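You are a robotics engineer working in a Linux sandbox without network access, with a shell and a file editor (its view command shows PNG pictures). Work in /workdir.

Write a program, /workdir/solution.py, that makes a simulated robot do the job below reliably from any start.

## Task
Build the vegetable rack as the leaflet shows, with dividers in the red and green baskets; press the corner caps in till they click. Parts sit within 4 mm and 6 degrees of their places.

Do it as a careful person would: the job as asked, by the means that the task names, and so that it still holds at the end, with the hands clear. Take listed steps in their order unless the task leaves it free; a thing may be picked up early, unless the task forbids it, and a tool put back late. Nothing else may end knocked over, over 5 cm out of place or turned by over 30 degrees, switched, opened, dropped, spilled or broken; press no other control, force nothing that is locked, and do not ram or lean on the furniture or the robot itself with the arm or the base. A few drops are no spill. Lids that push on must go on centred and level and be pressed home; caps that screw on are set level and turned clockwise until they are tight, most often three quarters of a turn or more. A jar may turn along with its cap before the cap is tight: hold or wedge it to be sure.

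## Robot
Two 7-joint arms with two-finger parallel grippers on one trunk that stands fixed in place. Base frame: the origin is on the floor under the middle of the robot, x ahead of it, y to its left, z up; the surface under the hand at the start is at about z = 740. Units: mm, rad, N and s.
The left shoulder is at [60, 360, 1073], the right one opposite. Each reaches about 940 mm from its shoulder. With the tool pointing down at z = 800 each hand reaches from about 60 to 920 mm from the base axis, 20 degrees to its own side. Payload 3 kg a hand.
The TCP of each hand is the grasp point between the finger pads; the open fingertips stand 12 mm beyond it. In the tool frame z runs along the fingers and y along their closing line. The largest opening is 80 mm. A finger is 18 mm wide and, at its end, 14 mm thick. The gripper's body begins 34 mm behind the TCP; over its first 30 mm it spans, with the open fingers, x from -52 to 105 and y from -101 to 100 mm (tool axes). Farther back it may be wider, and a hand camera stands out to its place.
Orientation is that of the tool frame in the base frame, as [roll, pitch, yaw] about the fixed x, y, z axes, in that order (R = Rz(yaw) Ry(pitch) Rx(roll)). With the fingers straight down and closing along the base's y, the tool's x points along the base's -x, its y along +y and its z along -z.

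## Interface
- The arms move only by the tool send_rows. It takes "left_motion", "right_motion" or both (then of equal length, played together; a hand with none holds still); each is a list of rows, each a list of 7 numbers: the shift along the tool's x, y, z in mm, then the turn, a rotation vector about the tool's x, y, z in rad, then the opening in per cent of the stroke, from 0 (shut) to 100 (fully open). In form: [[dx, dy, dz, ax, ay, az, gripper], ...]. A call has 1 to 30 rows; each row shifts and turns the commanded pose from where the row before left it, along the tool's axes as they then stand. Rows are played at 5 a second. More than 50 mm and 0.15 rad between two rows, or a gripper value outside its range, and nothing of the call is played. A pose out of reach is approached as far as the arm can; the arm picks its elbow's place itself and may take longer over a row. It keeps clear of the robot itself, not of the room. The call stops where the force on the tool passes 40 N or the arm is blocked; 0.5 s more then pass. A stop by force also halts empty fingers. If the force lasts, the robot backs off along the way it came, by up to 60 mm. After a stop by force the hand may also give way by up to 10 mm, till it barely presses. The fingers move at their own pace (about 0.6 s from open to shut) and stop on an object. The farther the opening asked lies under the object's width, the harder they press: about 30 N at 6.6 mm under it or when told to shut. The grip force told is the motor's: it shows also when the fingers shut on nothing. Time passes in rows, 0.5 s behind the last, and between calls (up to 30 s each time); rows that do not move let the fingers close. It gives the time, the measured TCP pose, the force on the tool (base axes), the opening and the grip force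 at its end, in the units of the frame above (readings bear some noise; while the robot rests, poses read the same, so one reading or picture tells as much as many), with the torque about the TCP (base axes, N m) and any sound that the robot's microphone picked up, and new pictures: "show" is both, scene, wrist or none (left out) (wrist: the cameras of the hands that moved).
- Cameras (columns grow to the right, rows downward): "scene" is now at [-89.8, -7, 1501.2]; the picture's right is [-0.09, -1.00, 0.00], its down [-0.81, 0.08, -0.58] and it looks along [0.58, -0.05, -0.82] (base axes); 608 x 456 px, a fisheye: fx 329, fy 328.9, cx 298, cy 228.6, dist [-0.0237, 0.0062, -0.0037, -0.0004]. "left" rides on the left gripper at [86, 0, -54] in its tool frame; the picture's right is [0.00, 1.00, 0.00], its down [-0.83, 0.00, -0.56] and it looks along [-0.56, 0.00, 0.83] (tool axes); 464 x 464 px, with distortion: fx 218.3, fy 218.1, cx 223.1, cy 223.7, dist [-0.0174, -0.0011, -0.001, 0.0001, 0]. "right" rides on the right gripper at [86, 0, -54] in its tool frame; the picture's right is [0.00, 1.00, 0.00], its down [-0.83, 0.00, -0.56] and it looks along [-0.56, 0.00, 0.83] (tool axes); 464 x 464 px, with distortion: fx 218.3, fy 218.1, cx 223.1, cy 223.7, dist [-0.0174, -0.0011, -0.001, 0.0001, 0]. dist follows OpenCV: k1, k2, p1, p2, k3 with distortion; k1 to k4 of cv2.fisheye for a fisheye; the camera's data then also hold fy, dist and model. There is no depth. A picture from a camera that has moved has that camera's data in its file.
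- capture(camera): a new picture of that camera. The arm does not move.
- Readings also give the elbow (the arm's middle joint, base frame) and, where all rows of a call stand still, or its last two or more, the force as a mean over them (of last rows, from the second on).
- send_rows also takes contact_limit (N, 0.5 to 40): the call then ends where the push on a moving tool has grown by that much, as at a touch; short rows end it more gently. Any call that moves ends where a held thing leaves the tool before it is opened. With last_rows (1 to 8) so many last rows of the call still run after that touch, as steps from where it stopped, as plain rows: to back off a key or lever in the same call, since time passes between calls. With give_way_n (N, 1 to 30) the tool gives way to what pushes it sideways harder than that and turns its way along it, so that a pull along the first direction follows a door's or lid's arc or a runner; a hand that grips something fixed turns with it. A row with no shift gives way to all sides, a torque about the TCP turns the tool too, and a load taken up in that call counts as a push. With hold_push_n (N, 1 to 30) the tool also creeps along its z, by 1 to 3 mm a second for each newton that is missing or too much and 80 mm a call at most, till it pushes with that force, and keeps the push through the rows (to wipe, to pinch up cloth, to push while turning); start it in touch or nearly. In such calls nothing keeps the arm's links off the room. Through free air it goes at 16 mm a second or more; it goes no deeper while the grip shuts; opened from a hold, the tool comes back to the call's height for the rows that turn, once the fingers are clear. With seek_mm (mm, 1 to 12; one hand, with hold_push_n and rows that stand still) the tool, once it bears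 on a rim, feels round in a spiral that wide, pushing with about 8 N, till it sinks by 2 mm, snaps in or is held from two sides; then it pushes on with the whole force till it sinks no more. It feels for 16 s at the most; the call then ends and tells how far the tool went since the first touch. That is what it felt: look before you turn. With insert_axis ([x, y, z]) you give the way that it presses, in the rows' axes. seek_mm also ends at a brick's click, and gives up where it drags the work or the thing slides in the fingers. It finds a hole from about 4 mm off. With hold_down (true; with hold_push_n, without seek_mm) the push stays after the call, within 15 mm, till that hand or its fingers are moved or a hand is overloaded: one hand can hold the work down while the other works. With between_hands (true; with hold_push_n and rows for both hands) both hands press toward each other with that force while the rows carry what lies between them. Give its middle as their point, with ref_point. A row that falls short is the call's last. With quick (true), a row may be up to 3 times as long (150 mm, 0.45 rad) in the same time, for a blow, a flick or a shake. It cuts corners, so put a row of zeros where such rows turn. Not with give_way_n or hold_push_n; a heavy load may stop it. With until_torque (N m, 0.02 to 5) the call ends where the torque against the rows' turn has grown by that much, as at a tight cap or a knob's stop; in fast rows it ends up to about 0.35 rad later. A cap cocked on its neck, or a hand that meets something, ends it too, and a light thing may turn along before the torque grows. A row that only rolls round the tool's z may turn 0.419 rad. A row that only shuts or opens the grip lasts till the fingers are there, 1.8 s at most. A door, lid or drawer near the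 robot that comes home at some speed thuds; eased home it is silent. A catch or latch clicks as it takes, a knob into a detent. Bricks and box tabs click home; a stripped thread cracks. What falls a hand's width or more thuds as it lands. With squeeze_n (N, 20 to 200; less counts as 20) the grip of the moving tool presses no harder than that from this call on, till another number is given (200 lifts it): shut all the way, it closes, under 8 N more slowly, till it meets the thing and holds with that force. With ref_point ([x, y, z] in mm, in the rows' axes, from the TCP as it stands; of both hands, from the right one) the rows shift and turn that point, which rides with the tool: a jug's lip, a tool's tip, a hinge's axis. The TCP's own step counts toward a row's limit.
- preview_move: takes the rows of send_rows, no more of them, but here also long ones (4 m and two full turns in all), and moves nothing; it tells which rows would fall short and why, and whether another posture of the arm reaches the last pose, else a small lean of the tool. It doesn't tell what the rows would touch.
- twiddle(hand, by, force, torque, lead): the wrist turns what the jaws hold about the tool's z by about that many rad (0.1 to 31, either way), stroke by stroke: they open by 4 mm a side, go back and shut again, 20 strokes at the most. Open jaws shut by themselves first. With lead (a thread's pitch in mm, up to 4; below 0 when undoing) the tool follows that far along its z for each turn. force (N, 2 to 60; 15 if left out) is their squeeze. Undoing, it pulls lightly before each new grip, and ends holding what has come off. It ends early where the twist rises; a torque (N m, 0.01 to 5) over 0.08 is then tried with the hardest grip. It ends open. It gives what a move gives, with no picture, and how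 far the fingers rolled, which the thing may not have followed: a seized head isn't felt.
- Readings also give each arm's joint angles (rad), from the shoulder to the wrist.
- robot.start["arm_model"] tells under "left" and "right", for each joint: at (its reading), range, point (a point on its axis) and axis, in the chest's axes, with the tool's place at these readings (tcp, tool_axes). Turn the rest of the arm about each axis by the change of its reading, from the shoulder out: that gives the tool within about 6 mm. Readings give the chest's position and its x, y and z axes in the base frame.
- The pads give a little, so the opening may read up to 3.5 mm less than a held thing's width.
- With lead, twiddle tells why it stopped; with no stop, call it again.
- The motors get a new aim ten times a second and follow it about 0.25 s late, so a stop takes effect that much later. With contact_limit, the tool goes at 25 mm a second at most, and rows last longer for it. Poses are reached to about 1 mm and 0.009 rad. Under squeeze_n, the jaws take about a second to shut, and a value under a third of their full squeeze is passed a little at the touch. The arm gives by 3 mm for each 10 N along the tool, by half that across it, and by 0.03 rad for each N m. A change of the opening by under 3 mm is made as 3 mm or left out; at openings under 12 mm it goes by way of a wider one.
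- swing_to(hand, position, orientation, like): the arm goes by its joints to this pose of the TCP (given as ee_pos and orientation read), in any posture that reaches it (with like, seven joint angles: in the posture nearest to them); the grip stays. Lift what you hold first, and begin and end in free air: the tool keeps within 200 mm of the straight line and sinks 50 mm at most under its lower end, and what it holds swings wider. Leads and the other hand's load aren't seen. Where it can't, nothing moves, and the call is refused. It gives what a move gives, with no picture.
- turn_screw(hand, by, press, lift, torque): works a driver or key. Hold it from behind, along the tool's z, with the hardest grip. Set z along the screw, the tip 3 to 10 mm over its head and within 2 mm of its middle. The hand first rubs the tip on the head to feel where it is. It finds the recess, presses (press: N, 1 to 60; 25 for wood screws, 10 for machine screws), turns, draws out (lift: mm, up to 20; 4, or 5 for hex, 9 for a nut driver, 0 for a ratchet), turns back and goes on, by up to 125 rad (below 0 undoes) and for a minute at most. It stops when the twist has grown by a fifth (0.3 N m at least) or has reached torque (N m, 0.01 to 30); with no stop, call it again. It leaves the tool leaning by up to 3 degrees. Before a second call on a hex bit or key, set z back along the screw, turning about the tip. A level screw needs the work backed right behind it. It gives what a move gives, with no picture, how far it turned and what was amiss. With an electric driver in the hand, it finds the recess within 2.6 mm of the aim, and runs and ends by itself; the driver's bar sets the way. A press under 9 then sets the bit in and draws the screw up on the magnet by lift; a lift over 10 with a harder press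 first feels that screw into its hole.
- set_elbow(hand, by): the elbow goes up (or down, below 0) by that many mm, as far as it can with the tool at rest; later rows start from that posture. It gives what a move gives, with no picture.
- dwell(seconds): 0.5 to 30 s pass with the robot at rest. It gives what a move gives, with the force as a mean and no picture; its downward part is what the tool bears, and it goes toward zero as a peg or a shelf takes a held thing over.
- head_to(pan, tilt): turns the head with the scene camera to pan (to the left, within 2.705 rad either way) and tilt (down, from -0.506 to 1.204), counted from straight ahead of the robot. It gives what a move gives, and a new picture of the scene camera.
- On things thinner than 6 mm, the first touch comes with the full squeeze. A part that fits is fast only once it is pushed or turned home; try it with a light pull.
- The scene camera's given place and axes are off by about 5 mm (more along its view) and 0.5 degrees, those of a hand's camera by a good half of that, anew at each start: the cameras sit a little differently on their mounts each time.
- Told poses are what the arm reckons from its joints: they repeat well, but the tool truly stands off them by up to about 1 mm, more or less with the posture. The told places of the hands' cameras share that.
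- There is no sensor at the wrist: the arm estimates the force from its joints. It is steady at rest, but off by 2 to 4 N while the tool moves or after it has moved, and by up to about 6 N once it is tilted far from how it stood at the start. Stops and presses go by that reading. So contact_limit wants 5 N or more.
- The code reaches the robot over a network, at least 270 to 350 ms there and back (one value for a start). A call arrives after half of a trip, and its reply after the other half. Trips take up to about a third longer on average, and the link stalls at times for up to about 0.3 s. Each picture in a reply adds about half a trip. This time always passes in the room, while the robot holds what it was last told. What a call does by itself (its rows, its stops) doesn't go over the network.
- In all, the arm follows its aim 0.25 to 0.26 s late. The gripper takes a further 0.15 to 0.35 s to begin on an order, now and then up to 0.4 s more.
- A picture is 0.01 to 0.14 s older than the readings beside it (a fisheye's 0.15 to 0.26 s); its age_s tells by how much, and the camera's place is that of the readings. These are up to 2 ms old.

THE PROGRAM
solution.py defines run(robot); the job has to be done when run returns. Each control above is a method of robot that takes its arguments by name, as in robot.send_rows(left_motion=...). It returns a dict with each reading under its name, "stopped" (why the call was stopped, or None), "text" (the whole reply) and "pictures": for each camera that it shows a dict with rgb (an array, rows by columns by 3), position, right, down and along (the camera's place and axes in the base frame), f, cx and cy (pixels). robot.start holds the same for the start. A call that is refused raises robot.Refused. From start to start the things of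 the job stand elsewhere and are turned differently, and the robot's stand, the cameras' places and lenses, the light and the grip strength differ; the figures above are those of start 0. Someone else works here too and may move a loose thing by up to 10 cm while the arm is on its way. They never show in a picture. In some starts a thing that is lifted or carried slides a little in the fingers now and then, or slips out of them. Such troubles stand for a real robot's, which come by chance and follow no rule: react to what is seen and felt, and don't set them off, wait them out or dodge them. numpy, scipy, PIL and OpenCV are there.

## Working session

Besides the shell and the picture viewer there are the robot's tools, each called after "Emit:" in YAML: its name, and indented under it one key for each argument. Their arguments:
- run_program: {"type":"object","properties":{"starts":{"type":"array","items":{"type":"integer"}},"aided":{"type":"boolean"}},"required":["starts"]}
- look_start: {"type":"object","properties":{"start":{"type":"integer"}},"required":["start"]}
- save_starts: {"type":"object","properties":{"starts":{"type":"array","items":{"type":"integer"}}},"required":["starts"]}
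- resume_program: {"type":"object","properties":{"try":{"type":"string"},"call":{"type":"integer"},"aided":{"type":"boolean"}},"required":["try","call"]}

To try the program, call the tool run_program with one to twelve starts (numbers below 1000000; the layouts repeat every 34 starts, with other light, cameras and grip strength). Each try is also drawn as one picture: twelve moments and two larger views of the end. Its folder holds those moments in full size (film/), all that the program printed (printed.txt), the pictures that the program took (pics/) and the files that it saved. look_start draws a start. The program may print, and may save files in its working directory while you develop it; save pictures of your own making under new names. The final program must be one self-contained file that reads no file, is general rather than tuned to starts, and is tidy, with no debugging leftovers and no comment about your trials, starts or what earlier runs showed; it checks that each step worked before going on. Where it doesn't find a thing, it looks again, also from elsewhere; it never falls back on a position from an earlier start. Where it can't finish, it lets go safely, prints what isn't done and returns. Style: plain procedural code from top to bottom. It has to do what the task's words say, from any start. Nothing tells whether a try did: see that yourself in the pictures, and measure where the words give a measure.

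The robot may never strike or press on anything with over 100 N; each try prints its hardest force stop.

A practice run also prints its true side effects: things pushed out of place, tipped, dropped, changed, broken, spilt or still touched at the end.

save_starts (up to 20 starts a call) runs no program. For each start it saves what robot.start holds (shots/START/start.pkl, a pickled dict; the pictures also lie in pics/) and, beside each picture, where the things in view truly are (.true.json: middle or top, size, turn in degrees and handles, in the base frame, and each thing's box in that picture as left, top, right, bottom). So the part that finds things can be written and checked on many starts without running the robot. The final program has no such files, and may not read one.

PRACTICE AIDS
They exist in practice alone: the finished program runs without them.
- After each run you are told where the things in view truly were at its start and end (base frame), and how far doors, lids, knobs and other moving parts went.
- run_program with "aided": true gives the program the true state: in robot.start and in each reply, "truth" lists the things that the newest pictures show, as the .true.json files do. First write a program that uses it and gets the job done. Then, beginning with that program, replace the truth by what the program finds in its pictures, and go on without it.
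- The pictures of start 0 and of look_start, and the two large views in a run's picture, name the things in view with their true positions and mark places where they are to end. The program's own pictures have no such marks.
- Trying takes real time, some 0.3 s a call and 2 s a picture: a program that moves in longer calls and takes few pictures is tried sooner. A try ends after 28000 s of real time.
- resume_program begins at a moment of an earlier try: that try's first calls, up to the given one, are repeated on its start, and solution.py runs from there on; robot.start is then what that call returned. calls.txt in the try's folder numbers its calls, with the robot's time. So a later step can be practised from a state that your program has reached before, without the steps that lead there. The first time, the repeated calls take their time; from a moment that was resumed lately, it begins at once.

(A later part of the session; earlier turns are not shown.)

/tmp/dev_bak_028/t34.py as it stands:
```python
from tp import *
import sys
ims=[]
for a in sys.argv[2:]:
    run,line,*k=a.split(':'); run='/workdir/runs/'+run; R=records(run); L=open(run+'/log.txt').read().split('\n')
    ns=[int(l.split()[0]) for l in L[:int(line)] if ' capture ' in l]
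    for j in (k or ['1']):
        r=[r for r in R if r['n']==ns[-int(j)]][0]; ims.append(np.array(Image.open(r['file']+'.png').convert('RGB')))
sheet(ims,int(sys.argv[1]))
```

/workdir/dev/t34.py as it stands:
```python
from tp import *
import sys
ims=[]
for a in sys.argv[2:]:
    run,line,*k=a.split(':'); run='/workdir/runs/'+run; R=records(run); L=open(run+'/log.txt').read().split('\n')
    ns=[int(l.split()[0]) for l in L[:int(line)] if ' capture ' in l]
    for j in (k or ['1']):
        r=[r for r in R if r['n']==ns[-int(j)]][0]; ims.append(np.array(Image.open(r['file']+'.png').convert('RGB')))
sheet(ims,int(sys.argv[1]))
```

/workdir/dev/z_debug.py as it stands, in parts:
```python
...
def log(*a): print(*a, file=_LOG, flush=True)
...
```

Emit:
run_program:
  starts: [335,343,344,345,346,347,348,349,353,354,355,357]
  aided: true

```text
start 335: the program ran to its end; ended at 925 s after 377 calls; force stops 0; side effects: none; picture: runs/041_start335/film.png
truly, at the start (base frame, mm): yellow rack basket middle [620.0, 195.0, 777.0], turned -90.0 degrees; green rack basket middle [672.0, -338.0, 777.0], turned 29.0 degrees; rack post middle [485.0, 70.0, 800.0], turned -90.0 degrees; rack post middle [485.0, 135.0, 800.0], turned -90.0 degrees; rack post middle [415.0, 70.0, 800.0], turned -90.0 degrees; rack post middle [415.0, 135.0, 800.0], turned -90.0 degrees; rack post middle [485.0, -230.0, 800.0], turned -90.0 degrees; rack post middle [485.0, -295.0, 800.0], turned -90.0 degrees; rack post middle [415.0, -230.0, 800.0], turned -90.0 degrees; rack post middle [415.0, -295.0, 800.0], turned -90.0 degrees; basket divider middle [450.0, -5.0, 780.0], turned -90.0 degrees; basket divider middle [450.0, -55.0, 780.0], turned -90.0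 degrees; basket divider middle [450.0, -105.0, 780.0], turned -90.0 degrees; basket divider middle [450.0, -155.0, 780.0], turned -90.0 degrees; corner cap middle [466.0, 28.0, 765.0], turned 37.0 degrees; corner cap middle [475.0, 193.0, 765.0], turned -151.0 degrees
truly, at the end (base frame, mm): yellow rack basket middle [620.0, -79.0, 895.0], turned -90.0 degrees; green rack basket middle [620.0, -79.0, 1005.0], turned 90.0 degrees; rack post middle [678.0, 23.0, 840.0], turned -106.0 degrees; rack post middle [561.0, -183.0, 840.0], turned -121.0 degrees; rack post middle [562.0, 23.0, 840.0], turned -91.0 degrees; rack post middle [562.0, -182.0, 950.0], turned -90.0 degrees; rack post middle [562.0, 24.0, 950.0], turned -81.0 degrees; rack post middle [678.0, 24.0, 950.0], turned -60.0 degrees; basket divider middle [620.0, -44.0, 1012.0], turned -91.0 degrees; basket divider middle [619.0, -116.0, 792.0], turned -90.0 degrees; basket divider middle [620.0, -115.0, 1012.0], turned -91.0 degrees; corner cap middle [678.0, 23.0, 1032.0], turned 64.0 degrees; corner cap middle [562.0, 24.0, 1032.0], turned -166.0 degrees; corner cap middle [562.0, -182.0, 1032.0], turned -142.0 degrees; corner cap middle [678.0, -183.0, 1032.0], turned -160.0 degrees; chai holder middle [480.0, 740.0, 749.0], turned -90.0 degrees
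Trying again, as the right arm stopped: stopped in row 4 (right hand): the held thing left the tool; the commanded pose is now the measured one.
The rack is built; 4 clicks were heard.

start 343: the program ran to its end; ended at 839 s after 331 calls; force stops 0; side effects: none; picture: runs/041_start343/film.png
truly, at the start (base frame, mm): yellow rack basket middle [855.0, 355.0, 777.0], turned -85.0 degrees; green rack basket middle [874.0, -264.0, 777.0], turned 136.0 degrees; rack post middle [685.0, 170.0, 800.0], turned -90.0 degrees; rack post middle [685.0, 235.0, 800.0], turned -90.0 degrees; rack post middle [615.0, 170.0, 800.0], turned -90.0 degrees; rack post middle [615.0, 235.0, 800.0], turned -90.0 degrees; rack post middle [685.0, -130.0, 800.0], turned -90.0 degrees; rack post middle [685.0, -195.0, 800.0], turned -90.0 degrees; rack post middle [615.0, -130.0, 800.0], turned -90.0 degrees; rack post middle [615.0, -195.0, 800.0], turned -90.0 degrees; basket divider middle [650.0, 95.0, 780.0], turned -90.0 degrees; basket divider middle [650.0, 45.0, 780.0], turned -90.0 degrees; basket divider middle [650.0, -5.0, 780.0], turned -90.0 degrees; basket divider middle [650.0, -55.0, 780.0], turned -90.0 degrees; corner cap middle [739.0, 398.0, 765.0], turned 149.0 degrees; corner cap middle [640.0, 375.0, 765.0], turned 36.0 degrees
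truly, at the end (base frame, mm): yellow rack basket middle [820.0, 19.0, 895.0], turned -90.0 degrees; green rack basket middle [821.0, 20.0, 1005.0], turned 90.0 degrees; rack post middle [762.0, 122.0, 840.0], turned -90.0 degrees; rack post middle [878.0, 122.0, 840.0], turned -30.0 degrees; rack post middle [762.0, 122.0, 950.0], turned -90.0 degrees; rack post middle [878.0, 123.0, 950.0], turned -75.0 degrees; rack post middle [763.0, -84.0, 840.0], turned -90.0 degrees; rack post middle [763.0, -84.0, 950.0], turned -90.0 degrees; basket divider middle [821.0, -16.0, 1012.0], turned -90.0 degrees; basket divider middle [820.0, 54.0, 792.0], turned -90.0 degrees; basket divider middle [821.0, 56.0, 1012.0], turned -90.0 degrees; corner cap middle [762.0, 122.0, 1032.0], turned -165.0 degrees; corner cap middle [878.0, 123.0, 1032.0], turned 5.0 degrees; corner cap middle [764.0, -84.0, 1032.0], turned -150.0 degrees
Trying again, as the divider doesn't sit in its place.
The rack is built; 4 clicks were heard.

start 344: the program ran to its end; ended at 693 s after 280 calls; force stops 0; side effects: none; picture: runs/041_start344/film.png
truly, at the start (base frame, mm): yellow rack basket middle [520.0, 345.0, 777.0], turned -90.0 degrees; green rack basket middle [546.0, -257.0, 777.0], turned 98.0 degrees; rack post middle [385.0, 220.0, 800.0], turned -90.0 degrees; rack post middle [385.0, 285.0, 800.0], turned -90.0 degrees; rack post middle [315.0, 220.0, 800.0], turned -90.0 degrees; rack post middle [315.0, 285.0, 800.0], turned -90.0 degrees; rack post middle [385.0, -80.0, 800.0], turned -90.0 degrees; rack post middle [385.0, -145.0, 800.0], turned -90.0 degrees; rack post middle [315.0, -80.0, 800.0], turned -90.0 degrees; rack post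 middle [315.0, -145.0, 800.0], turned -90.0 degrees; basket divider middle [350.0, 145.0, 780.0], turned -90.0 degrees; basket divider middle [350.0, 95.0, 780.0], turned -90.0 degrees; basket divider middle [350.0, 45.0, 780.0], turned -90.0 degrees; basket divider middle [350.0, -5.0, 780.0], turned -90.0 degrees; corner cap middle [271.0, 224.0, 765.0], turned -70.0 degrees; corner cap middle [303.0, 441.0, 765.0], turned -17.0 degrees
truly, at the end (base frame, mm): yellow rack basket middle [521.0, 70.0, 895.0], turned -90.0 degrees; green rack basket middle [521.0, 70.0, 1005.0], turned 90.0 degrees; rack post middle [463.0, 173.0, 840.0], turned -90.0 degrees; rack post middle [579.0, 172.0, 840.0], turned -104.0 degrees; rack post middle [463.0, 173.0, 950.0], turned -90.0 degrees; rack post middle [579.0, 173.0, 950.0], turned -120.0 degrees; rack post middle [462.0, -33.0, 840.0], turned -90.0 degrees; rack post middle [463.0, -33.0, 950.0], turned -60.0 degrees; basket divider middle [520.0, 107.0, 1012.0], turned -90.0 degrees; basket divider middle [520.0, 106.0, 792.0], turned -90.0 degrees; basket divider middle [520.0, 33.0, 792.0], turned -90.0 degrees; basket divider middle [521.0, 34.0, 1012.0], turned -90.0 degrees; corner cap middle [463.0, 173.0, 1032.0], turned -145.0 degrees; corner cap middle [579.0, 173.0, 1032.0], turned -62.0 degrees; corner cap middle [463.0, -33.0, 1032.0], turned -172.0 degrees; corner cap middle [579.0, -33.0, 1032.0], turned -156.0 degrees
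The rack is built; 4 clicks were heard.

start 345: the program ran to its end; ended at 773 s after 312 calls; force stops 0; side effects: none; picture: runs/041_start345/film.png
truly, at the start (base frame, mm): yellow rack basket middle [520.0, 345.0, 777.0], turned -90.0 degrees; green rack basket middle [591.0, -272.0, 777.0], turned 83.0 degrees; rack post middle [385.0, 220.0, 800.0], turned -90.0 degrees; rack post middle [385.0, 285.0, 800.0], turned -90.0 degrees; rack post middle [315.0, 220.0, 800.0], turned -90.0 degrees; rack post middle [315.0, 285.0, 800.0], turned -90.0 degrees; rack post middle [385.0, -80.0, 800.0], turned -90.0 degrees; rack post middle [385.0, -145.0, 800.0], turned -90.0 degrees; rack post middle [315.0, -80.0, 800.0], turned -90.0 degrees; rack post middle [315.0, -145.0, 800.0], turned -90.0 degrees; basket divider middle [350.0, 145.0, 780.0], turned -90.0 degrees; basket divider middle [350.0, 95.0, 780.0], turned -90.0 degrees; basket divider middle [350.0, 45.0, 780.0], turned -90.0 degrees; basket divider middle [350.0, -5.0, 780.0], turned -90.0 degrees; corner cap middle [422.0, 339.0, 765.0], turned -16.0 degrees; corner cap middle [254.0, 150.0, 753.0], turned -124.0 degrees
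truly, at the end (base frame, mm): yellow rack basket middle [521.0, 71.0, 895.0], turned -90.0 degrees; green rack basket middle [521.0, 71.0, 1005.0], turned 90.0 degrees; rack post middle [463.0, 174.0, 840.0], turned -91.0 degrees; rack post middle [578.0, 174.0, 840.0], turned -105.0 degrees; rack post middle [463.0, 174.0, 950.0], turned -90.0 degrees; rack post middle [579.0, 174.0, 950.0], turned -120.0 degrees; rack post middle [462.0, -33.0, 840.0], turned -75.0 degrees; rack post middle [463.0, -32.0, 950.0], turned -59.0 degrees; basket divider middle [521.0, 107.0, 1012.0], turned -90.0 degrees; basket divider middle [520.0, 107.0, 792.0], turned -90.0 degrees; basket divider middle [519.0, 34.0, 792.0], turned -90.0 degrees; basket divider middle [520.0, 36.0, 1012.0], turned -90.0 degrees; corner cap middle [462.0, 174.0, 1032.0], turned -106.0 degrees; corner cap middle [579.0, -31.0, 1032.0], turned 162.0 degrees; corner cap middle [578.0, 175.0, 1032.0], turned -42.0 degrees; corner cap middle [463.0, -32.0, 1032.0], turned 38.0 degrees
Trying again, as the yellow basket wasn't seen where it had been.
The rack is built; 4 clicks were heard.

start 346: the program ran to its end; ended at 732 s after 300 calls; force stops 0; side effects: none; picture: runs/041_start346/film.png
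truly, at the start (base frame, mm): yellow rack basket middle [645.0, 225.0, 777.0], turned -99.0 degrees; green rack basket middle [680.0, -418.0, 777.0], turned -50.0 degrees; rack post middle [485.0, 70.0, 800.0], turned -90.0 degrees; rack post middle [485.0, 135.0, 800.0], turned -90.0 degrees; rack post middle [415.0, 70.0, 800.0], turned -90.0 degrees; rack post middle [415.0, 135.0, 800.0], turned -90.0 degrees; rack post middle [485.0, -230.0, 800.0], turned -90.0 degrees; rack post middle [485.0, -295.0, 800.0], turned -90.0 degrees; rack post middle [415.0, -230.0, 800.0], turned -90.0 degrees; rack post middle [415.0, -295.0, 800.0], turned -90.0 degrees; basket divider middle [450.0, -5.0, 780.0], turned -90.0 degrees; basket divider middle [450.0, -55.0, 780.0], turned -90.0 degrees; basket divider middle [450.0, -105.0, 780.0], turned -90.0 degrees; basket divider middle [450.0, -155.0, 780.0], turned -90.0 degrees; corner cap middle [372.0, 154.0, 765.0], turned -1.0 degrees; corner cap middle [439.0, 309.0, 765.0], turned 63.0 degrees
truly, at the end (base frame, mm): yellow rack basket middle [621.0, -80.0, 895.0], turned -90.0 degrees; green rack basket middle [621.0, -80.0, 1005.0], turned 90.0 degrees; rack post middle [562.0, 23.0, 840.0], turned -105.0 degrees; rack post middle [678.0, 23.0, 840.0], turned -105.0 degrees; rack post middle [563.0, 22.0, 950.0], turned -102.0 degrees; rack post middle [679.0, 23.0, 950.0], turned -75.0 degrees; rack post middle [563.0, -183.0, 840.0], turned -89.0 degrees; rack post middle [563.0, -184.0, 950.0], turned -90.0 degrees; basket divider middle [621.0, -44.0, 1012.0], turned -90.0 degrees; basket divider middle [620.0, -116.0, 792.0], turned -90.0 degrees; basket divider middle [621.0, -116.0, 1012.0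], turned -90.0 degrees; corner cap middle [563.0, 23.0, 1032.0], turned -91.0 degrees; corner cap middle [679.0, 23.0, 1032.0], turned 49.0 degrees; corner cap middle [679.0, -183.0, 1032.0], turned 94.0 degrees; corner cap middle [563.0, -183.0, 1032.0], turned 45.0 degrees; chai holder middle [480.0, 740.0, 749.0], turned -90.0 degrees
Trying again, as the left arm stopped: stopped in row 11 (left hand): the held thing left the tool; the commanded pose is now the measured one.
The rack is built; 4 clicks were heard.

start 347: the program ran to its end; ended at 751 s after 312 calls; force stops 1, the hardest at 40 N; side effects: none; picture: runs/041_start347/film.png
truly, at the start (base frame, mm): yellow rack basket middle [679.0, 283.0, 777.0], turned -116.0 degrees; green rack basket middle [727.0, -350.0, 777.0], turned 96.0 degrees; rack post middle [535.0, 120.0, 800.0], turned -90.0 degrees; rack post middle [535.0, 185.0, 800.0], turned -90.0 degrees; rack post middle [465.0, 120.0, 800.0], turned -90.0 degrees; rack post middle [465.0, 185.0, 800.0], turned -90.0 degrees; rack post middle [535.0, -180.0, 800.0], turned -90.0 degrees; rack post middle [535.0, -245.0, 800.0], turned -90.0 degrees; rack post middle [465.0, -180.0, 800.0], turned -90.0 degrees; rack post middle [465.0, -245.0, 800.0], turned -90.0 degrees; basket divider middle [500.0, 45.0, 780.0], turned -90.0 degrees; basket divider middle [500.0, -5.0, 780.0], turned -90.0 degrees; basket divider middle [500.0, -55.0, 780.0], turned -90.0 degrees; basket divider middle [500.0, -105.0, 780.0], turned -90.0 degrees; corner cap middle [512.0, 355.0, 765.0], turned -176.0 degrees; corner cap middle [435.0, 315.0, 765.0], turned 164.0 degrees
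truly, at the end (base frame, mm): yellow rack basket middle [664.0, -26.0, 895.0], turned -92.0 degrees; green rack basket middle [622.0, 217.0, 777.0], turned 87.0 degrees; rack post middle [609.0, 79.0, 840.0], turned -94.0 degrees; rack post middle [609.0, 79.0, 950.0], turned -74.0 degrees; rack post middle [725.0, 75.0, 950.0], turned -80.0 degrees; rack post middle [603.0, -127.0, 840.0], turned -88.0 degrees; rack post middle [603.0, -127.0, 950.0], turned -92.0 degrees; rack post middle [650.0, -1.0, 885.0], turned -73.0 degrees; basket divider middle [623.0, 254.0, 784.0], turned -93.0 degrees; basket divider middle [620.0, 181.0, 784.0], turned -93.0 degrees; corner cap middle [533.0, 311.0, 763.0], turned 131.0 degrees; corner cap middle [435.0, 315.0, 765.0], turned 164.0 degrees; corner cap middle [559.0, 117.0, 804.0], turned 88.0 degrees
Trying again, as the left arm stopped: stopped in row 9 (left hand): the held thing left the tool; the commanded pose is now the measured one.
Stopped, as the rack doesn't stand as it should. Not done: caps on the green basket.

start 348: the program ran to its end; ended at 728 s after 291 calls; force stops 0; side effects: none; picture: runs/041_start348/film.png
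truly, at the start (base frame, mm): yellow rack basket middle [620.0, 195.0, 777.0], turned -90.0 degrees; green rack basket middle [643.0, -399.0, 777.0], turned -140.0 degrees; rack post middle [485.0, 70.0, 800.0], turned -90.0 degrees; rack post middle [485.0, 135.0, 800.0], turned -90.0 degrees; rack post middle [415.0, 70.0, 800.0], turned -90.0 degrees; rack post middle [415.0, 135.0, 800.0], turned -90.0 degrees; rack post middle [485.0, -230.0, 800.0], turned -90.0 degrees; rack post middle [485.0, -295.0, 800.0], turned -90.0 degrees; rack post middle [415.0, -230.0, 800.0], turned -90.0 degrees; rack post middle [415.0, -295.0, 800.0], turned -90.0 degrees; basket divider middle [450.0, -5.0, 780.0], turned -90.0 degrees; basket divider middle [450.0, -55.0, 780.0], turned -90.0 degrees; basket divider middle [450.0, -105.0, 780.0], turned -90.0 degrees; basket divider middle [450.0, -155.0, 780.0], turned -90.0 degrees; corner cap middle [391.0, 282.0, 765.0], turned -149.0 degrees; corner cap middle [493.0, 250.0, 765.0], turned 108.0 degrees
truly, at the end (base frame, mm): yellow rack basket middle [621.0, -80.0, 895.0], turned -90.0 degrees; green rack basket middle [622.0, -80.0, 1005.0], turned -90.0 degrees; rack post middle [563.0, 24.0, 840.0], turned -105.0 degrees; rack post middle [679.0, 24.0, 840.0], turned -75.0 degrees; rack post middle [563.0, 23.0, 950.0], turned -90.0 degrees; rack post middle [679.0, 23.0, 950.0], turned -76.0 degrees; rack post middle [563.0, -182.0, 840.0], turned -90.0 degrees; rack post middle [563.0, -183.0, 950.0], turned -91.0 degrees; basket divider middle [622.0, -44.0, 1012.0], turned -90.0 degrees; basket divider middle [621.0, -43.0, 792.0], turned -90.0 degrees; basket divider middle [620.0, -115.0, 792.0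], turned -90.0 degrees; basket divider middle [621.0, -116.0, 1012.0], turned -90.0 degrees; corner cap middle [680.0, 23.0, 1032.0], turned -149.0 degrees; corner cap middle [564.0, 23.0, 1032.0], turned 48.0 degrees; corner cap middle [564.0, -183.0, 1032.0], turned 54.0 degrees; corner cap middle [680.0, -183.0, 1032.0], turned -152.0 degrees
The rack is built; 4 clicks were heard.

start 349: the program ran to its end; ended at 965 s after 392 calls; force stops 0; side effects: none; picture: runs/041_start349/film.png
truly, at the start (base frame, mm): yellow rack basket middle [518.0, 315.0, 777.0], turned -105.0 degrees; green rack basket middle [568.0, -280.0, 777.0], turned 28.0 degrees; rack post middle [385.0, 120.0, 800.0], turned -90.0 degrees; rack post middle [385.0, 185.0, 800.0], turned -90.0 degrees; rack post middle [315.0, 120.0, 800.0], turned -90.0 degrees; rack post middle [315.0, 185.0, 800.0], turned -90.0 degrees; rack post middle [385.0, -180.0, 800.0], turned -90.0 degrees; rack post middle [385.0, -245.0, 800.0], turned -90.0 degrees; rack post middle [315.0, -180.0, 800.0], turned -90.0 degrees; rack post middle [315.0, -245.0, 800.0], turned -90.0 degrees; basket divider middle [350.0, 45.0, 780.0], turned -90.0 degrees; basket divider middle [350.0, -5.0, 780.0], turned -90.0 degrees; basket divider middle [350.0, -55.0, 780.0], turned -90.0 degrees; basket divider middle [350.0, -105.0, 780.0], turned -90.0 degrees; corner cap middle [261.0, 152.0, 753.0], turned 129.0 degrees; corner cap middle [292.0, 288.0, 765.0], turned 37.0 degrees
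truly, at the end (base frame, mm): yellow rack basket middle [519.0, -29.0, 895.0], turned -89.0 degrees; green rack basket middle [519.0, -29.0, 1005.0], turned 91.0 degrees; rack post middle [460.0, 74.0, 840.0], turned -97.0 degrees; corner cap middle [292.0, 288.0, 765.0], turned 37.0 degrees; corner cap middle [335.0, -379.0, 765.0], turned 48.0 degrees; brown work board middle [440.0, -30.0, 756.0], turned -90.0 degrees; red rack basket middle [520.0, -29.0, 781.0], turned -89.0 degrees
Trying again, as the left arm stopped: stopped in row 3 (left hand): the held thing left the tool; the commanded pose is now the measured one.
Trying again, as the right arm stopped: stopped in row 4 (right hand): the held thing left the tool; the commanded pose is now the measured one.
Trying again, as the cap wasn't seen where it had been.
Trying again, as the left arm stopped: out of reach.
Trying again, as the left arm stopped: out of reach.
Trying again, as the left arm stopped: out of reach.
Trying again, as the left arm stopped: out of reach.
Trying again, as the left arm stopped: out of reach.
Trying again, as the left arm stopped: out of reach.
Trying again, as the left arm stopped: out of reach.
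Trying again, as the left arm stopped: out of reach.
Trying again, as the left arm stopped: out of reach.
Trying again, as the left arm stopped: out of reach.
Trying again, as the left arm stopped: out of reach.
Trying again, as the left arm stopped: out of reach.
Trying again, as the left arm stopped: out of reach.
Trying again, as the left arm stopped: out of reach.
Stopped, as a step keeps going wrong. Not done: caps on the green basket.
The left arm isn't parked, as the left arm stopped: out of reach.

start 353: the program ran to its end; ended at 737 s after 303 calls; force stops 0; side effects: none; picture: runs/041_start353/film.png
truly, at the start (base frame, mm): yellow rack basket middle [620.0, 345.0, 777.0], turned -90.0 degrees; green rack basket middle [698.0, -223.0, 777.0], turned 72.0 degrees; rack post middle [485.0, 220.0, 800.0], turned -90.0 degrees; rack post middle [485.0, 285.0, 800.0], turned -90.0 degrees; rack post middle [415.0, 220.0, 800.0], turned -90.0 degrees; rack post middle [415.0, 285.0, 800.0], turned -90.0 degrees; rack post middle [485.0, -80.0, 800.0], turned -90.0 degrees; rack post middle [485.0, -145.0, 800.0], turned -90.0 degrees; rack post middle [415.0, -80.0, 800.0], turned -90.0 degrees; rack post middle [415.0, -145.0, 800.0], turned -90.0 degrees; basket divider middle [450.0, 145.0, 780.0], turned -90.0 degrees; basket divider middle [450.0, 95.0, 780.0], turned -90.0 degrees; basket divider middle [450.0, 45.0, 780.0], turned -90.0 degrees; basket divider middle [450.0, -5.0, 780.0], turned -90.0 degrees; corner cap middle [355.0, 376.0, 753.0], turned 130.0 degrees; corner cap middle [449.0, 425.0, 765.0], turned -140.0 degrees
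truly, at the end (base frame, mm): yellow rack basket middle [620.0, 69.0, 895.0], turned -90.0 degrees; green rack basket middle [620.0, 69.0, 1005.0], turned 90.0 degrees; rack post middle [562.0, 173.0, 840.0], turned -90.0 degrees; rack post middle [678.0, 173.0, 840.0], turned -104.0 degrees; rack post middle [562.0, 172.0, 950.0], turned -90.0 degrees; rack post middle [679.0, 172.0, 950.0], turned -104.0 degrees; rack post middle [562.0, -33.0, 840.0], turned -75.0 degrees; rack post middle [563.0, -34.0, 950.0], turned -75.0 degrees; basket divider middle [620.0, 105.0, 1012.0], turned -90.0 degrees; basket divider middle [620.0, 106.0, 792.0], turned -90.0 degrees; basket divider middle [620.0, 33.0, 1012.0], turned -90.0 degrees; corner cap middle [678.0, 172.0, 1032.0], turned 100.0 degrees; corner cap middle [562.0, 172.0, 1032.0], turned -94.0 degrees; corner cap middle [563.0, -34.0, 1032.0], turned 142.0 degrees; corner cap middle [679.0, -34.0, 1032.0], turned -107.0 degrees
Trying again, as the right arm stopped: stopped in row 5 (right hand): the held thing left the tool; the commanded pose is now the measured one.
The rack is built; 4 clicks were heard.

start 354: the program ran to its end; ended at 749 s after 293 calls; force stops 0; side effects: none; picture: runs/041_start354/film.png
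truly, at the start (base frame, mm): yellow rack basket middle [595.0, 357.0, 777.0], turned -83.0 degrees; green rack basket middle [607.0, -312.0, 777.0], turned 58.0 degrees; rack post middle [435.0, 170.0, 800.0], turned -90.0 degrees; rack post middle [435.0, 235.0, 800.0], turned -90.0 degrees; rack post middle [365.0, 170.0, 800.0], turned -90.0 degrees; rack post middle [365.0, 235.0, 800.0], turned -90.0 degrees; rack post middle [435.0, -130.0, 800.0], turned -90.0 degrees; rack post middle [435.0, -195.0, 800.0], turned -90.0 degrees; rack post middle [365.0, -130.0, 800.0], turned -90.0 degrees; rack post middle [365.0, -195.0, 800.0], turned -90.0 degrees; basket divider middle [400.0, 95.0, 780.0], turned -90.0 degrees; basket divider middle [400.0, 45.0, 780.0], turned -90.0 degrees; basket divider middle [400.0, -5.0, 780.0], turned -90.0 degrees; basket divider middle [400.0, -55.0, 780.0], turned -90.0 degrees; corner cap middle [340.0, 275.0, 765.0], turned 174.0 degrees; corner cap middle [305.0, 322.0, 753.0], turned -130.0 degrees
truly, at the end (base frame, mm): yellow rack basket middle [570.0, 20.0, 895.0], turned -90.0 degrees; green rack basket middle [570.0, 21.0, 1005.0], turned 90.0 degrees; rack post middle [512.0, 123.0, 950.0], turned -90.0 degrees; rack post middle [628.0, 123.0, 950.0], turned -75.0 degrees; rack post middle [512.0, 122.0, 840.0], turned -60.0 degrees; rack post middle [513.0, -84.0, 840.0], turned -75.0 degrees; rack post middle [513.0, -83.0, 950.0], turned -90.0 degrees; basket divider middle [571.0, 57.0, 1012.0], turned -90.0 degrees; basket divider middle [571.0, 55.0, 792.0], turned -90.0 degrees; basket divider middle [571.0, -17.0, 792.0], turned -90.0 degrees; basket divider middle [570.0, -15.0, 1012.0],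 turned -90.0 degrees; corner cap middle [512.0, 124.0, 1032.0], turned 144.0 degrees; corner cap middle [628.0, 124.0, 1032.0], turned -116.0 degrees; corner cap middle [629.0, -82.0, 1032.0], turned -104.0 degrees; corner cap middle [513.0, -82.0, 1032.0], turned 86.0 degrees; chai holder middle [430.0, 840.0, 749.0], turned -90.0 degrees
The rack is built; 4 clicks were heard.

start 355: the program ran to its end; ended at 873 s after 319 calls; force stops 0; side effects: none; picture: runs/041_start355/film.png
truly, at the start (base frame, mm): yellow rack basket middle [670.0, 245.0, 777.0], turned -90.0 degrees; green rack basket middle [718.0, -282.0, 777.0], turned -164.0 degrees; rack post middle [535.0, 120.0, 800.0], turned -90.0 degrees; rack post middle [535.0, 185.0, 800.0], turned -90.0 degrees; rack post middle [465.0, 120.0, 800.0], turned -90.0 degrees; rack post middle [465.0, 185.0, 800.0], turned -90.0 degrees; rack post middle [535.0, -180.0, 800.0], turned -90.0 degrees; rack post middle [535.0, -245.0, 800.0], turned -90.0 degrees; rack post middle [465.0, -180.0, 800.0], turned -90.0 degrees; rack post middle [465.0, -245.0, 800.0], turned -90.0 degrees; basket divider middle [500.0, 45.0, 780.0], turned -90.0 degrees; basket divider middle [500.0, -5.0, 780.0], turned -90.0 degrees; basket divider middle [500.0, -55.0, 780.0], turned -90.0 degrees; basket divider middle [500.0, -105.0, 780.0], turned -90.0 degrees; corner cap middle [422.0, 155.0, 765.0], turned 116.0 degrees; corner cap middle [770.0, 121.0, 753.0], turned 68.0 degrees
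truly, at the end (base frame, mm): yellow rack basket middle [670.0, -30.0, 895.0], turned -90.0 degrees; green rack basket middle [671.0, -29.0, 1005.0], turned -90.0 degrees; rack post middle [613.0, -133.0, 840.0], turned -120.0 degrees; rack post middle [729.0, -133.0, 840.0], turned -120.0 degrees; rack post middle [612.0, 73.0, 840.0], turned -76.0 degrees; rack post middle [728.0, 73.0, 840.0], turned -165.0 degrees; rack post middle [613.0, -133.0, 950.0], turned -90.0 degrees; rack post middle [613.0, 73.0, 950.0], turned -75.0 degrees; rack post middle [729.0, 73.0, 950.0], turned -105.0 degrees; basket divider middle [670.0, 7.0, 1012.0], turned -90.0 degrees; basket divider middle [671.0, 6.0, 792.0], turned -90.0 degrees; basket divider middle [671.0, -66.0, 792.0], turned -90.0 degrees; basket divider middle [670.0, -65.0, 1012.0], turned -90.0 degrees; corner cap middle [613.0, -132.0, 1032.0], turned 147.0 degrees; corner cap middle [729.0, -132.0, 1032.0], turned -113.0 degrees; corner cap middle [613.0, 74.0, 1032.0], turned 20.0 degrees
Trying again, as the cap wasn't seen where it had been.
Trying again, as the cap needs a new grip.
Trying again, as the cap needs a new grip.
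Trying again, as the cap needs a new grip.
Stopped, as no grip gets a cap to its place. Not done: caps on the green basket.

start 357: the program ran to its end; ended at 723 s after 289 calls; force stops 0; side effects: none; picture: runs/041_start357/film.png
truly, at the start (base frame, mm): yellow rack basket middle [520.0, 245.0, 777.0], turned -90.0 degrees; green rack basket middle [540.0, -391.0, 777.0], turned 100.0 degrees; rack post middle [385.0, 120.0, 800.0], turned -90.0 degrees; rack post middle [385.0, 185.0, 800.0], turned -90.0 degrees; rack post middle [315.0, 120.0, 800.0], turned -90.0 degrees; rack post middle [315.0, 185.0, 800.0], turned -90.0 degrees; rack post middle [385.0, -180.0, 800.0], turned -90.0 degrees; rack post middle [385.0, -245.0, 800.0], turned -90.0 degrees; rack post middle [315.0, -180.0, 800.0], turned -90.0 degrees; rack post middle [315.0, -245.0, 800.0], turned -90.0 degrees; basket divider middle [350.0, 45.0, 780.0], turned -90.0 degrees; basket divider middle [350.0, -5.0, 780.0], turned -90.0 degrees; basket divider middle [350.0, -55.0, 780.0], turned -90.0 degrees; basket divider middle [350.0, -105.0, 780.0], turned -90.0 degrees; corner cap middle [398.0, 286.0, 765.0], turned -104.0 degrees; corner cap middle [253.0, 140.0, 753.0], turned 131.0 degrees
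truly, at the end (base frame, mm): yellow rack basket middle [521.0, -31.0, 895.0], turned -90.0 degrees; green rack basket middle [521.0, -31.0, 1005.0], turned 90.0 degrees; rack post middle [462.0, 72.0, 840.0], turned -90.0 degrees; rack post middle [463.0, 72.0, 950.0], turned -90.0 degrees; rack post middle [579.0, 73.0, 950.0], turned -119.0 degrees; rack post middle [578.0, 73.0, 840.0], turned -75.0 degrees; rack post middle [463.0, -134.0, 840.0], turned -90.0 degrees; rack post middle [463.0, -133.0, 950.0], turned -75.0 degrees; basket divider middle [521.0, 5.0, 1012.0], turned -90.0 degrees; basket divider middle [520.0, 6.0, 792.0], turned -90.0 degrees; basket divider middle [521.0, -66.0, 792.0], turned -90.0 degrees; basket divider middle [521.0, -67.0, 1012.0], turned -90.0 degrees; corner cap middle [463.0, 73.0, 1032.0], turned -119.0 degrees; corner cap middle [579.0, 72.0, 1032.0], turned 130.0 degrees; corner cap middle [463.0, -133.0, 1032.0], turned -143.0 degrees; corner cap middle [579.0, -134.0, 1032.0], turned -54.0 degrees
The rack is built; 4 clicks were heard.
```

```bash
cd /workdir/dev; cat > lg.sh <<'P'
#!/bin/bash
# lg.sh run from,to [width]
sed -n $2p /workdir/runs/$1/log.txt | grep -v "capture" | sed 's/np.float64//g; s/array//g; s/np.True_/T/g; s/np.False_/F/g; s/  */ /g; s/[()]//g; s/ F \[[^]]*\]//; s/stopped in row//; s/: the force on the tool changed by.*/ TOUCH/; s/ t [0-9.]*//' | cut -c1-${3:-220}
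P
chmod +x lg.sh; r=041_start347; n=$(grep -n "HITCH" ../runs/$r/log.txt | head -1 | cut -d: -f1); wc -l < ../runs/$r/log.txt; echo $n; ./lg.sh $r $((n-7)),$((n+45)) 250
```

```text
426
347
247 r 24 [331.6, -670.1, 1152.5] [-3.14, 0.007, 2.644] w 36.5 q [-1.13 -0.48 0.24 2.33 0.12 1.27 -0.46]
250 l 15 [510.9, 353.7, 813.3] [-3.14, 0.0, 2.62] w 37.2 q [-0.04 0.26 0.05 2.55 -0.03 0.33 -0.49]
PRE cap 0.78 [ 1.67 1.04 -0.06] | err [1.49 0.48 0.52] tilt 0/0
252 l 8 9 [514.2, 356.3, 778.6] [-3.138, 0.002, 2.613] w 37.2 q [-0.04 0.37 0.04 2.52 -0.04 0.25 -0.49]
253 l 1 [514.2, 356.3, 778.1] [-3.138, 0.0, 2.613] w 23.5 q [-0.04 0.37 0.04 2.52 -0.04 0.25 -0.49]
254 l 19 [567.0, 270.0, 893.4] [-3.138, -0.002, 2.055] w 0.0 q [-0. 0.19 0.17 2.34 -0.06 0.61 -0.87]  9 left hand: the held thing left the tool; the commanded pose is now the measured one
HITCH the left arm stopped:  9 left hand: the held thing left the tool; the commanded pose is now the measured one
255 l 1 [566.5, 269.8, 893.9] [-3.14, -0.002, 2.056] w 37.0 q [-0. 0.19 0.17 2.35 -0.06 0.61 -0.87]
256 l 2 [566.5, 269.7, 943.7] [-3.14, 0.0, 2.056] w 37.0 q [-0.01 0.08 0.18 2.33 -0.02 0.73 -0.89]
257 l 16 [331.6, 669.9, 1150.4] [3.142, -0.005, -2.64] w 37.0 q [-0.57 -0.47 -0.24 2.33 -0.11 1.28 -0.25]
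258 r 28 [632.5, -9.0, 1169.4] [-3.136, 0.0, 2.637] w 79.5 q [-0.09 0.53 0.91 1.28 -0.41 1.52 1.27]
260 r 8 [632.0, -53.3, 1170.0] [3.141, 0.003, -2.643] w 79.5 q [-0.34 0.5 1.11 1.42 -0.45 1.49 0.25]
262 r 8 [668.5, -76.3, 1170.5] [3.139, 0.009, -1.656] w 79.5 q [-0.36 0.67 1.21 1.27 -0.61 1.58 -0.74]
NOTE rack 0.73 [-0.66 -0.52 0. ] | err [ 1.25 -0.75 0.01] tilt 0/0
264 r 25 [329.6, -669.4, 1152.4] [-3.138, 0.005, 2.639] w 79.5 q [-2.63 1.04 2.2 2.27 -0.78 1.63 0.35]
265 swing_to 
266 l 15 [549.0, 311.9, 920.8] [3.14, -0.002, 1.962] w 80.0 q [ 0.01 0.07 0.09 2.42 -0.01 0.65 -1.07]
268 l 9 [523.0, 277.8, 921.9] [3.141, -0.003, 2.968] w 80.0 q [ 0.08 0.02 0.1 2.48 -0. 0.64 0.01]
270 l 9 [535.8, 237.1, 921.7] [-3.138, 0.002, -2.322] w 80.0 q [ 0.14 0.07 0.11 2.42 -0.01 0.65 1.08]
NOTE search cap [566.94 270. 752. ] [0.84, [552.09, 320.35, 764.15], -0.0, T, 0.61, [551.93, 320.4 , 764.46], 0.39, T, 0.6, [551.56, 320.13, 764.98], 0.41, T]
272 l 17 [530.5, 359.8, 853.6] [3.14, -0.001, 2.063] w 80.0 q [-0.15 0.18 0.14 2.5 -0.07 0.46 -1.03]
274 l 10 [507.5, 324.3, 854.6] [-3.137, -0.002, 3.065] w 80.0 q [ 0.02 0.14 0.06 2.57 -0.01 0.44 0.01]
276 l 9 [524.3, 284.5, 853.1] [3.138, 0.005, -2.223] w 80.0 q [ 0.2 0.18 -0.03 2.5 0. 0.46 1.08]
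NOTE search cap [552.09 320.35 764.15] [0.81, [552.19, 320.83, 764.56], -0.0, T, 0.72, [552.02, 320.64, 764.71], -0.04, T, 0.59, [549.6 , 325.39, 770.3 ], -0.86, T]
NOTE found cap 0.82 [552.09 320.35 764.15] -0.0 | err [ 0.27 -0.16 -0.85] tilt 90/90
PLAN cap left 24.7 [552.09 320.35 764.15] [ 613.43 71.33 1030. ] [ 1.51 -0.07 0. -0.57 -0.81 -1.26] [-1.99 0. 11.83]
280 l 5 [553.7, 331.9, 802.4] [3.141, -0.075, -1.691] w 37.2 q [ 0.12 0.37 -0.05 2.39 0.25 0.39 1.29]
PRE cap 0.8 [-0.96 0.65 -0.03] | err [-0.68 0.49 -0.88] tilt 90/90
282 l 8 9 [552.9, 332.9, 765.7] [3.14, -0.066, -1.7] w 37.2 q [ 0.08 0.47 -0.01 2.37 0.24 0.31 1.28]
283 l 1 [552.7, 332.9, 765.7] [3.14, -0.066, -1.7] w 23.5 q [ 0.08 0.47 -0.01 2.37 0.24 0.31 1.28]
284 l 27 [611.3, 74.0, 1100.5] [-3.093, 1.499, 2.151] w 23.5 q [-0.37 0.03 0.7 2.29 2.19 0.91 -2.51]
HELD cap 0.8 [-4.37 2.32 3.88] [ 0. -0.02 -0. ] | err [ 4.39 -3.12 5.25] tilt 1/1
RACK green 0.85 [-0.72 3.53 -0.38] -0.003 | err [ 0.53 2.75 -0.37] tilt 0/0
286 l 1 [608.4, 79.0, 1066.3] [3.072, 1.484, 2.017] w 23.5 q [-0.37 0.1 0.69 2.31 2.17 0.93 -2.59]
HELD cap 0.79 [-0.13 -0.33 -0.26] [ 0. -0.01 -0. ] | err [ 4.02 -4.03 5.13] tilt 1/1
RACK green 0.82 [-0.18 -1.51 0.19] -0.001 | err [0.37 1.27 0.19] tilt 0/0
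288 l 1 [608.5, 78.5, 1061.8] [3.115, 1.471, 2.061] w 23.5 q [-0.36 0.11 0.69 2.31 2.17 0.92 -2.59]
289 l 9 8 [608.9, 77.6, 1054.4] [3.126, 1.475, 2.07] w 23.5 q [-0.44 0.14 0.77 2.3 2.17 0.91 -2.62]  5 left hand TOUCH
DOWN cap False True 16.7
290 l 1 [609.2, 78.1, 1069.5] [-3.136, 1.473, 2.093] w 23.5 q [-0.44 0.1 0.77 2.3 2.16 0.9 -2.57]
```

```bash
cd /workdir/dev; r=041_start347; ./lg.sh $r 393,426 230 | sed 's/ q \[[^]]*\]//'; grep -n "PLAN cap\|HOME cap" ../runs/$r/log.txt | cut -c1-150 | sed 's/  */ /g'; python3 t34.py 3 $r:387:1 $r:402:1 $r:426:3
```

```text
HELD cap 0.76 [-0.39 -0.69 0.17] [-0. 0.01 0. ] | err [ 4.27 -3.42 4.63] tilt 0/2
RACK green 0.81 [ 0.02 -0.4 -0.21] -0.001 | err [-0.61 0.88 -0.2 ] tilt 0/0
292 l 1 [608.5, 77.7, 1062.4] [3.135, 1.472, 2.078] w 23.5
293 l 9 8 [608.1, 76.9, 1054.8] [-3.108, 1.48, 2.119] w 23.5  4 left hand TOUCH
NOTE feel 17.5
294 l 5 [608.0, 74.0, 1043.3] [3.112, 1.499, 2.058] w 23.5 the left tool went since the first touch: [-0.4, -3.2, -11.0] heard: snap  5 left hand: it sank and bears again, or is held from t
DOWN cap True True 6.1
295 l 1 [607.7, 73.9, 1063.8] [3.105, 1.487, 2.049] w 23.5
HELD cap 0.5 [ 0.27 0.15 -0.01] [ 0. -0. -0.] | err [ 3.93 -3.58 4.75] tilt 1/4
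RACK green 0.64 [-5.25 4.44 1.15] 0.032 | err [ -0.9 1.31 -10.85] tilt 0/5
297 l 1 [600.4, 79.2, 1066.4] [3.094, 1.489, 2.07] w 23.5
HELD cap 0.5 [ 0.12 0.18 -0.03] [ 0. -0. -0.] | err [ 3.91 -4.02 5.25] tilt 1/4
RACK green 0.48 [ 1.57 -1.46 0.61] 0.01 | err [ 5.72 -7.13 -14.38] tilt 0/4
HITCH the rack wasn't seen where it had been
299 l 25 [551.0, 330.2, 829.8] [3.138, -0.096, -1.696] w 23.5 heard: pop, thud, thud
HELD cap 0.89 [ 4.5 -1.31 -2.38] [ 0. -0.29 -0. ] | err [-0.66 -0.23 0.17] tilt 73/68
301 l 3 [552.3, 331.1, 816.0] [3.141, -0.197, -1.696] w 23.5 stops so far: 1, the hardest at 40 N  3 left hand: the force on the tool passed its limit at 40 N the readings are from after the
302 l 16 8 [552.3, 331.0, 816.0] [3.141, -0.197, -1.696] w 23.5 stops so far: 1, the hardest at 40 N  2 left hand TOUCH
303 l 1 [552.3, 331.0, 816.1] [3.141, -0.197, -1.696] w 36.5 stops so far: 1, the hardest at 40 N
304 l 2 [552.1, 331.2, 865.6] [3.141, -0.197, -1.696] w 36.5 stops so far: 1, the hardest at 40 N
305 l 20 [331.5, 668.7, 1152.0] [3.138, 0.003, -2.646] w 36.5 stops so far: 1, the hardest at 40 N
306 r 28 [625.5, -4.6, 1170.1] [-3.138, 0.0, 2.641] w 79.5 stops so far: 1, the hardest at 40 N
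308 r 8 [625.9, -47.2, 1170.7] [3.142, 0.002, -2.632] w 79.5 stops so far: 1, the hardest at 40 N
310 r 8 [662.4, -71.1, 1169.3] [3.14, 0.005, -1.637] w 79.5 stops so far: 1, the hardest at 40 N
NOTE rack 0.16 [-0.25 -0.2 -0.09] | err [ 42.89 -242.91 227.91] tilt 0/0
312 r 25 [330.6, -670.0, 1151.0] [3.138, 0.005, 2.643] w 79.5 stops so far: 1, the hardest at 40 N
cpu 184.741533654 real 1184.2484953403473
301:PLAN cap right 2.7 [ 514.63 -368.99 763.8 ] [ 612.91 -133.81 1030. ] [-0.28 -0. -0. -1.7 0. -0. ] [-0. -0. 14.]
319:HOME cap 0.88 [ 0.11 -0.23 -0.85] [0. 0. 0.] | err [ 178.72 -448.84 265.65] tilt 0/0
320:PLAN cap right 3.2 [ 421.38 -344.69 763.99] [ 729.52 -134.36 1030. ] [-0.22 -0. -0. -0.46 0. -0. ] [-0. -0. 14.]
338:HOME cap 0.85 [ 0.18 0.22 -0.76] [-0. 0. -0.] | err [ 217.75 -489.09 265.74] tilt 0/0
339:PLAN cap left 3.6 [511.82 354.44 764.08] [ 614.18 71.9 1030. ] [-0.51 -0. -0. -1.62 0. 0. ] [-0. 0. 14.]
375:PLAN cap left 24.7 [552.09 320.35 764.15] [ 613.43 71.33 1030. ] [ 1.51 -0.07 0. -0.57 -0.81 -1.26] [-1.99 0. 11.83]
```

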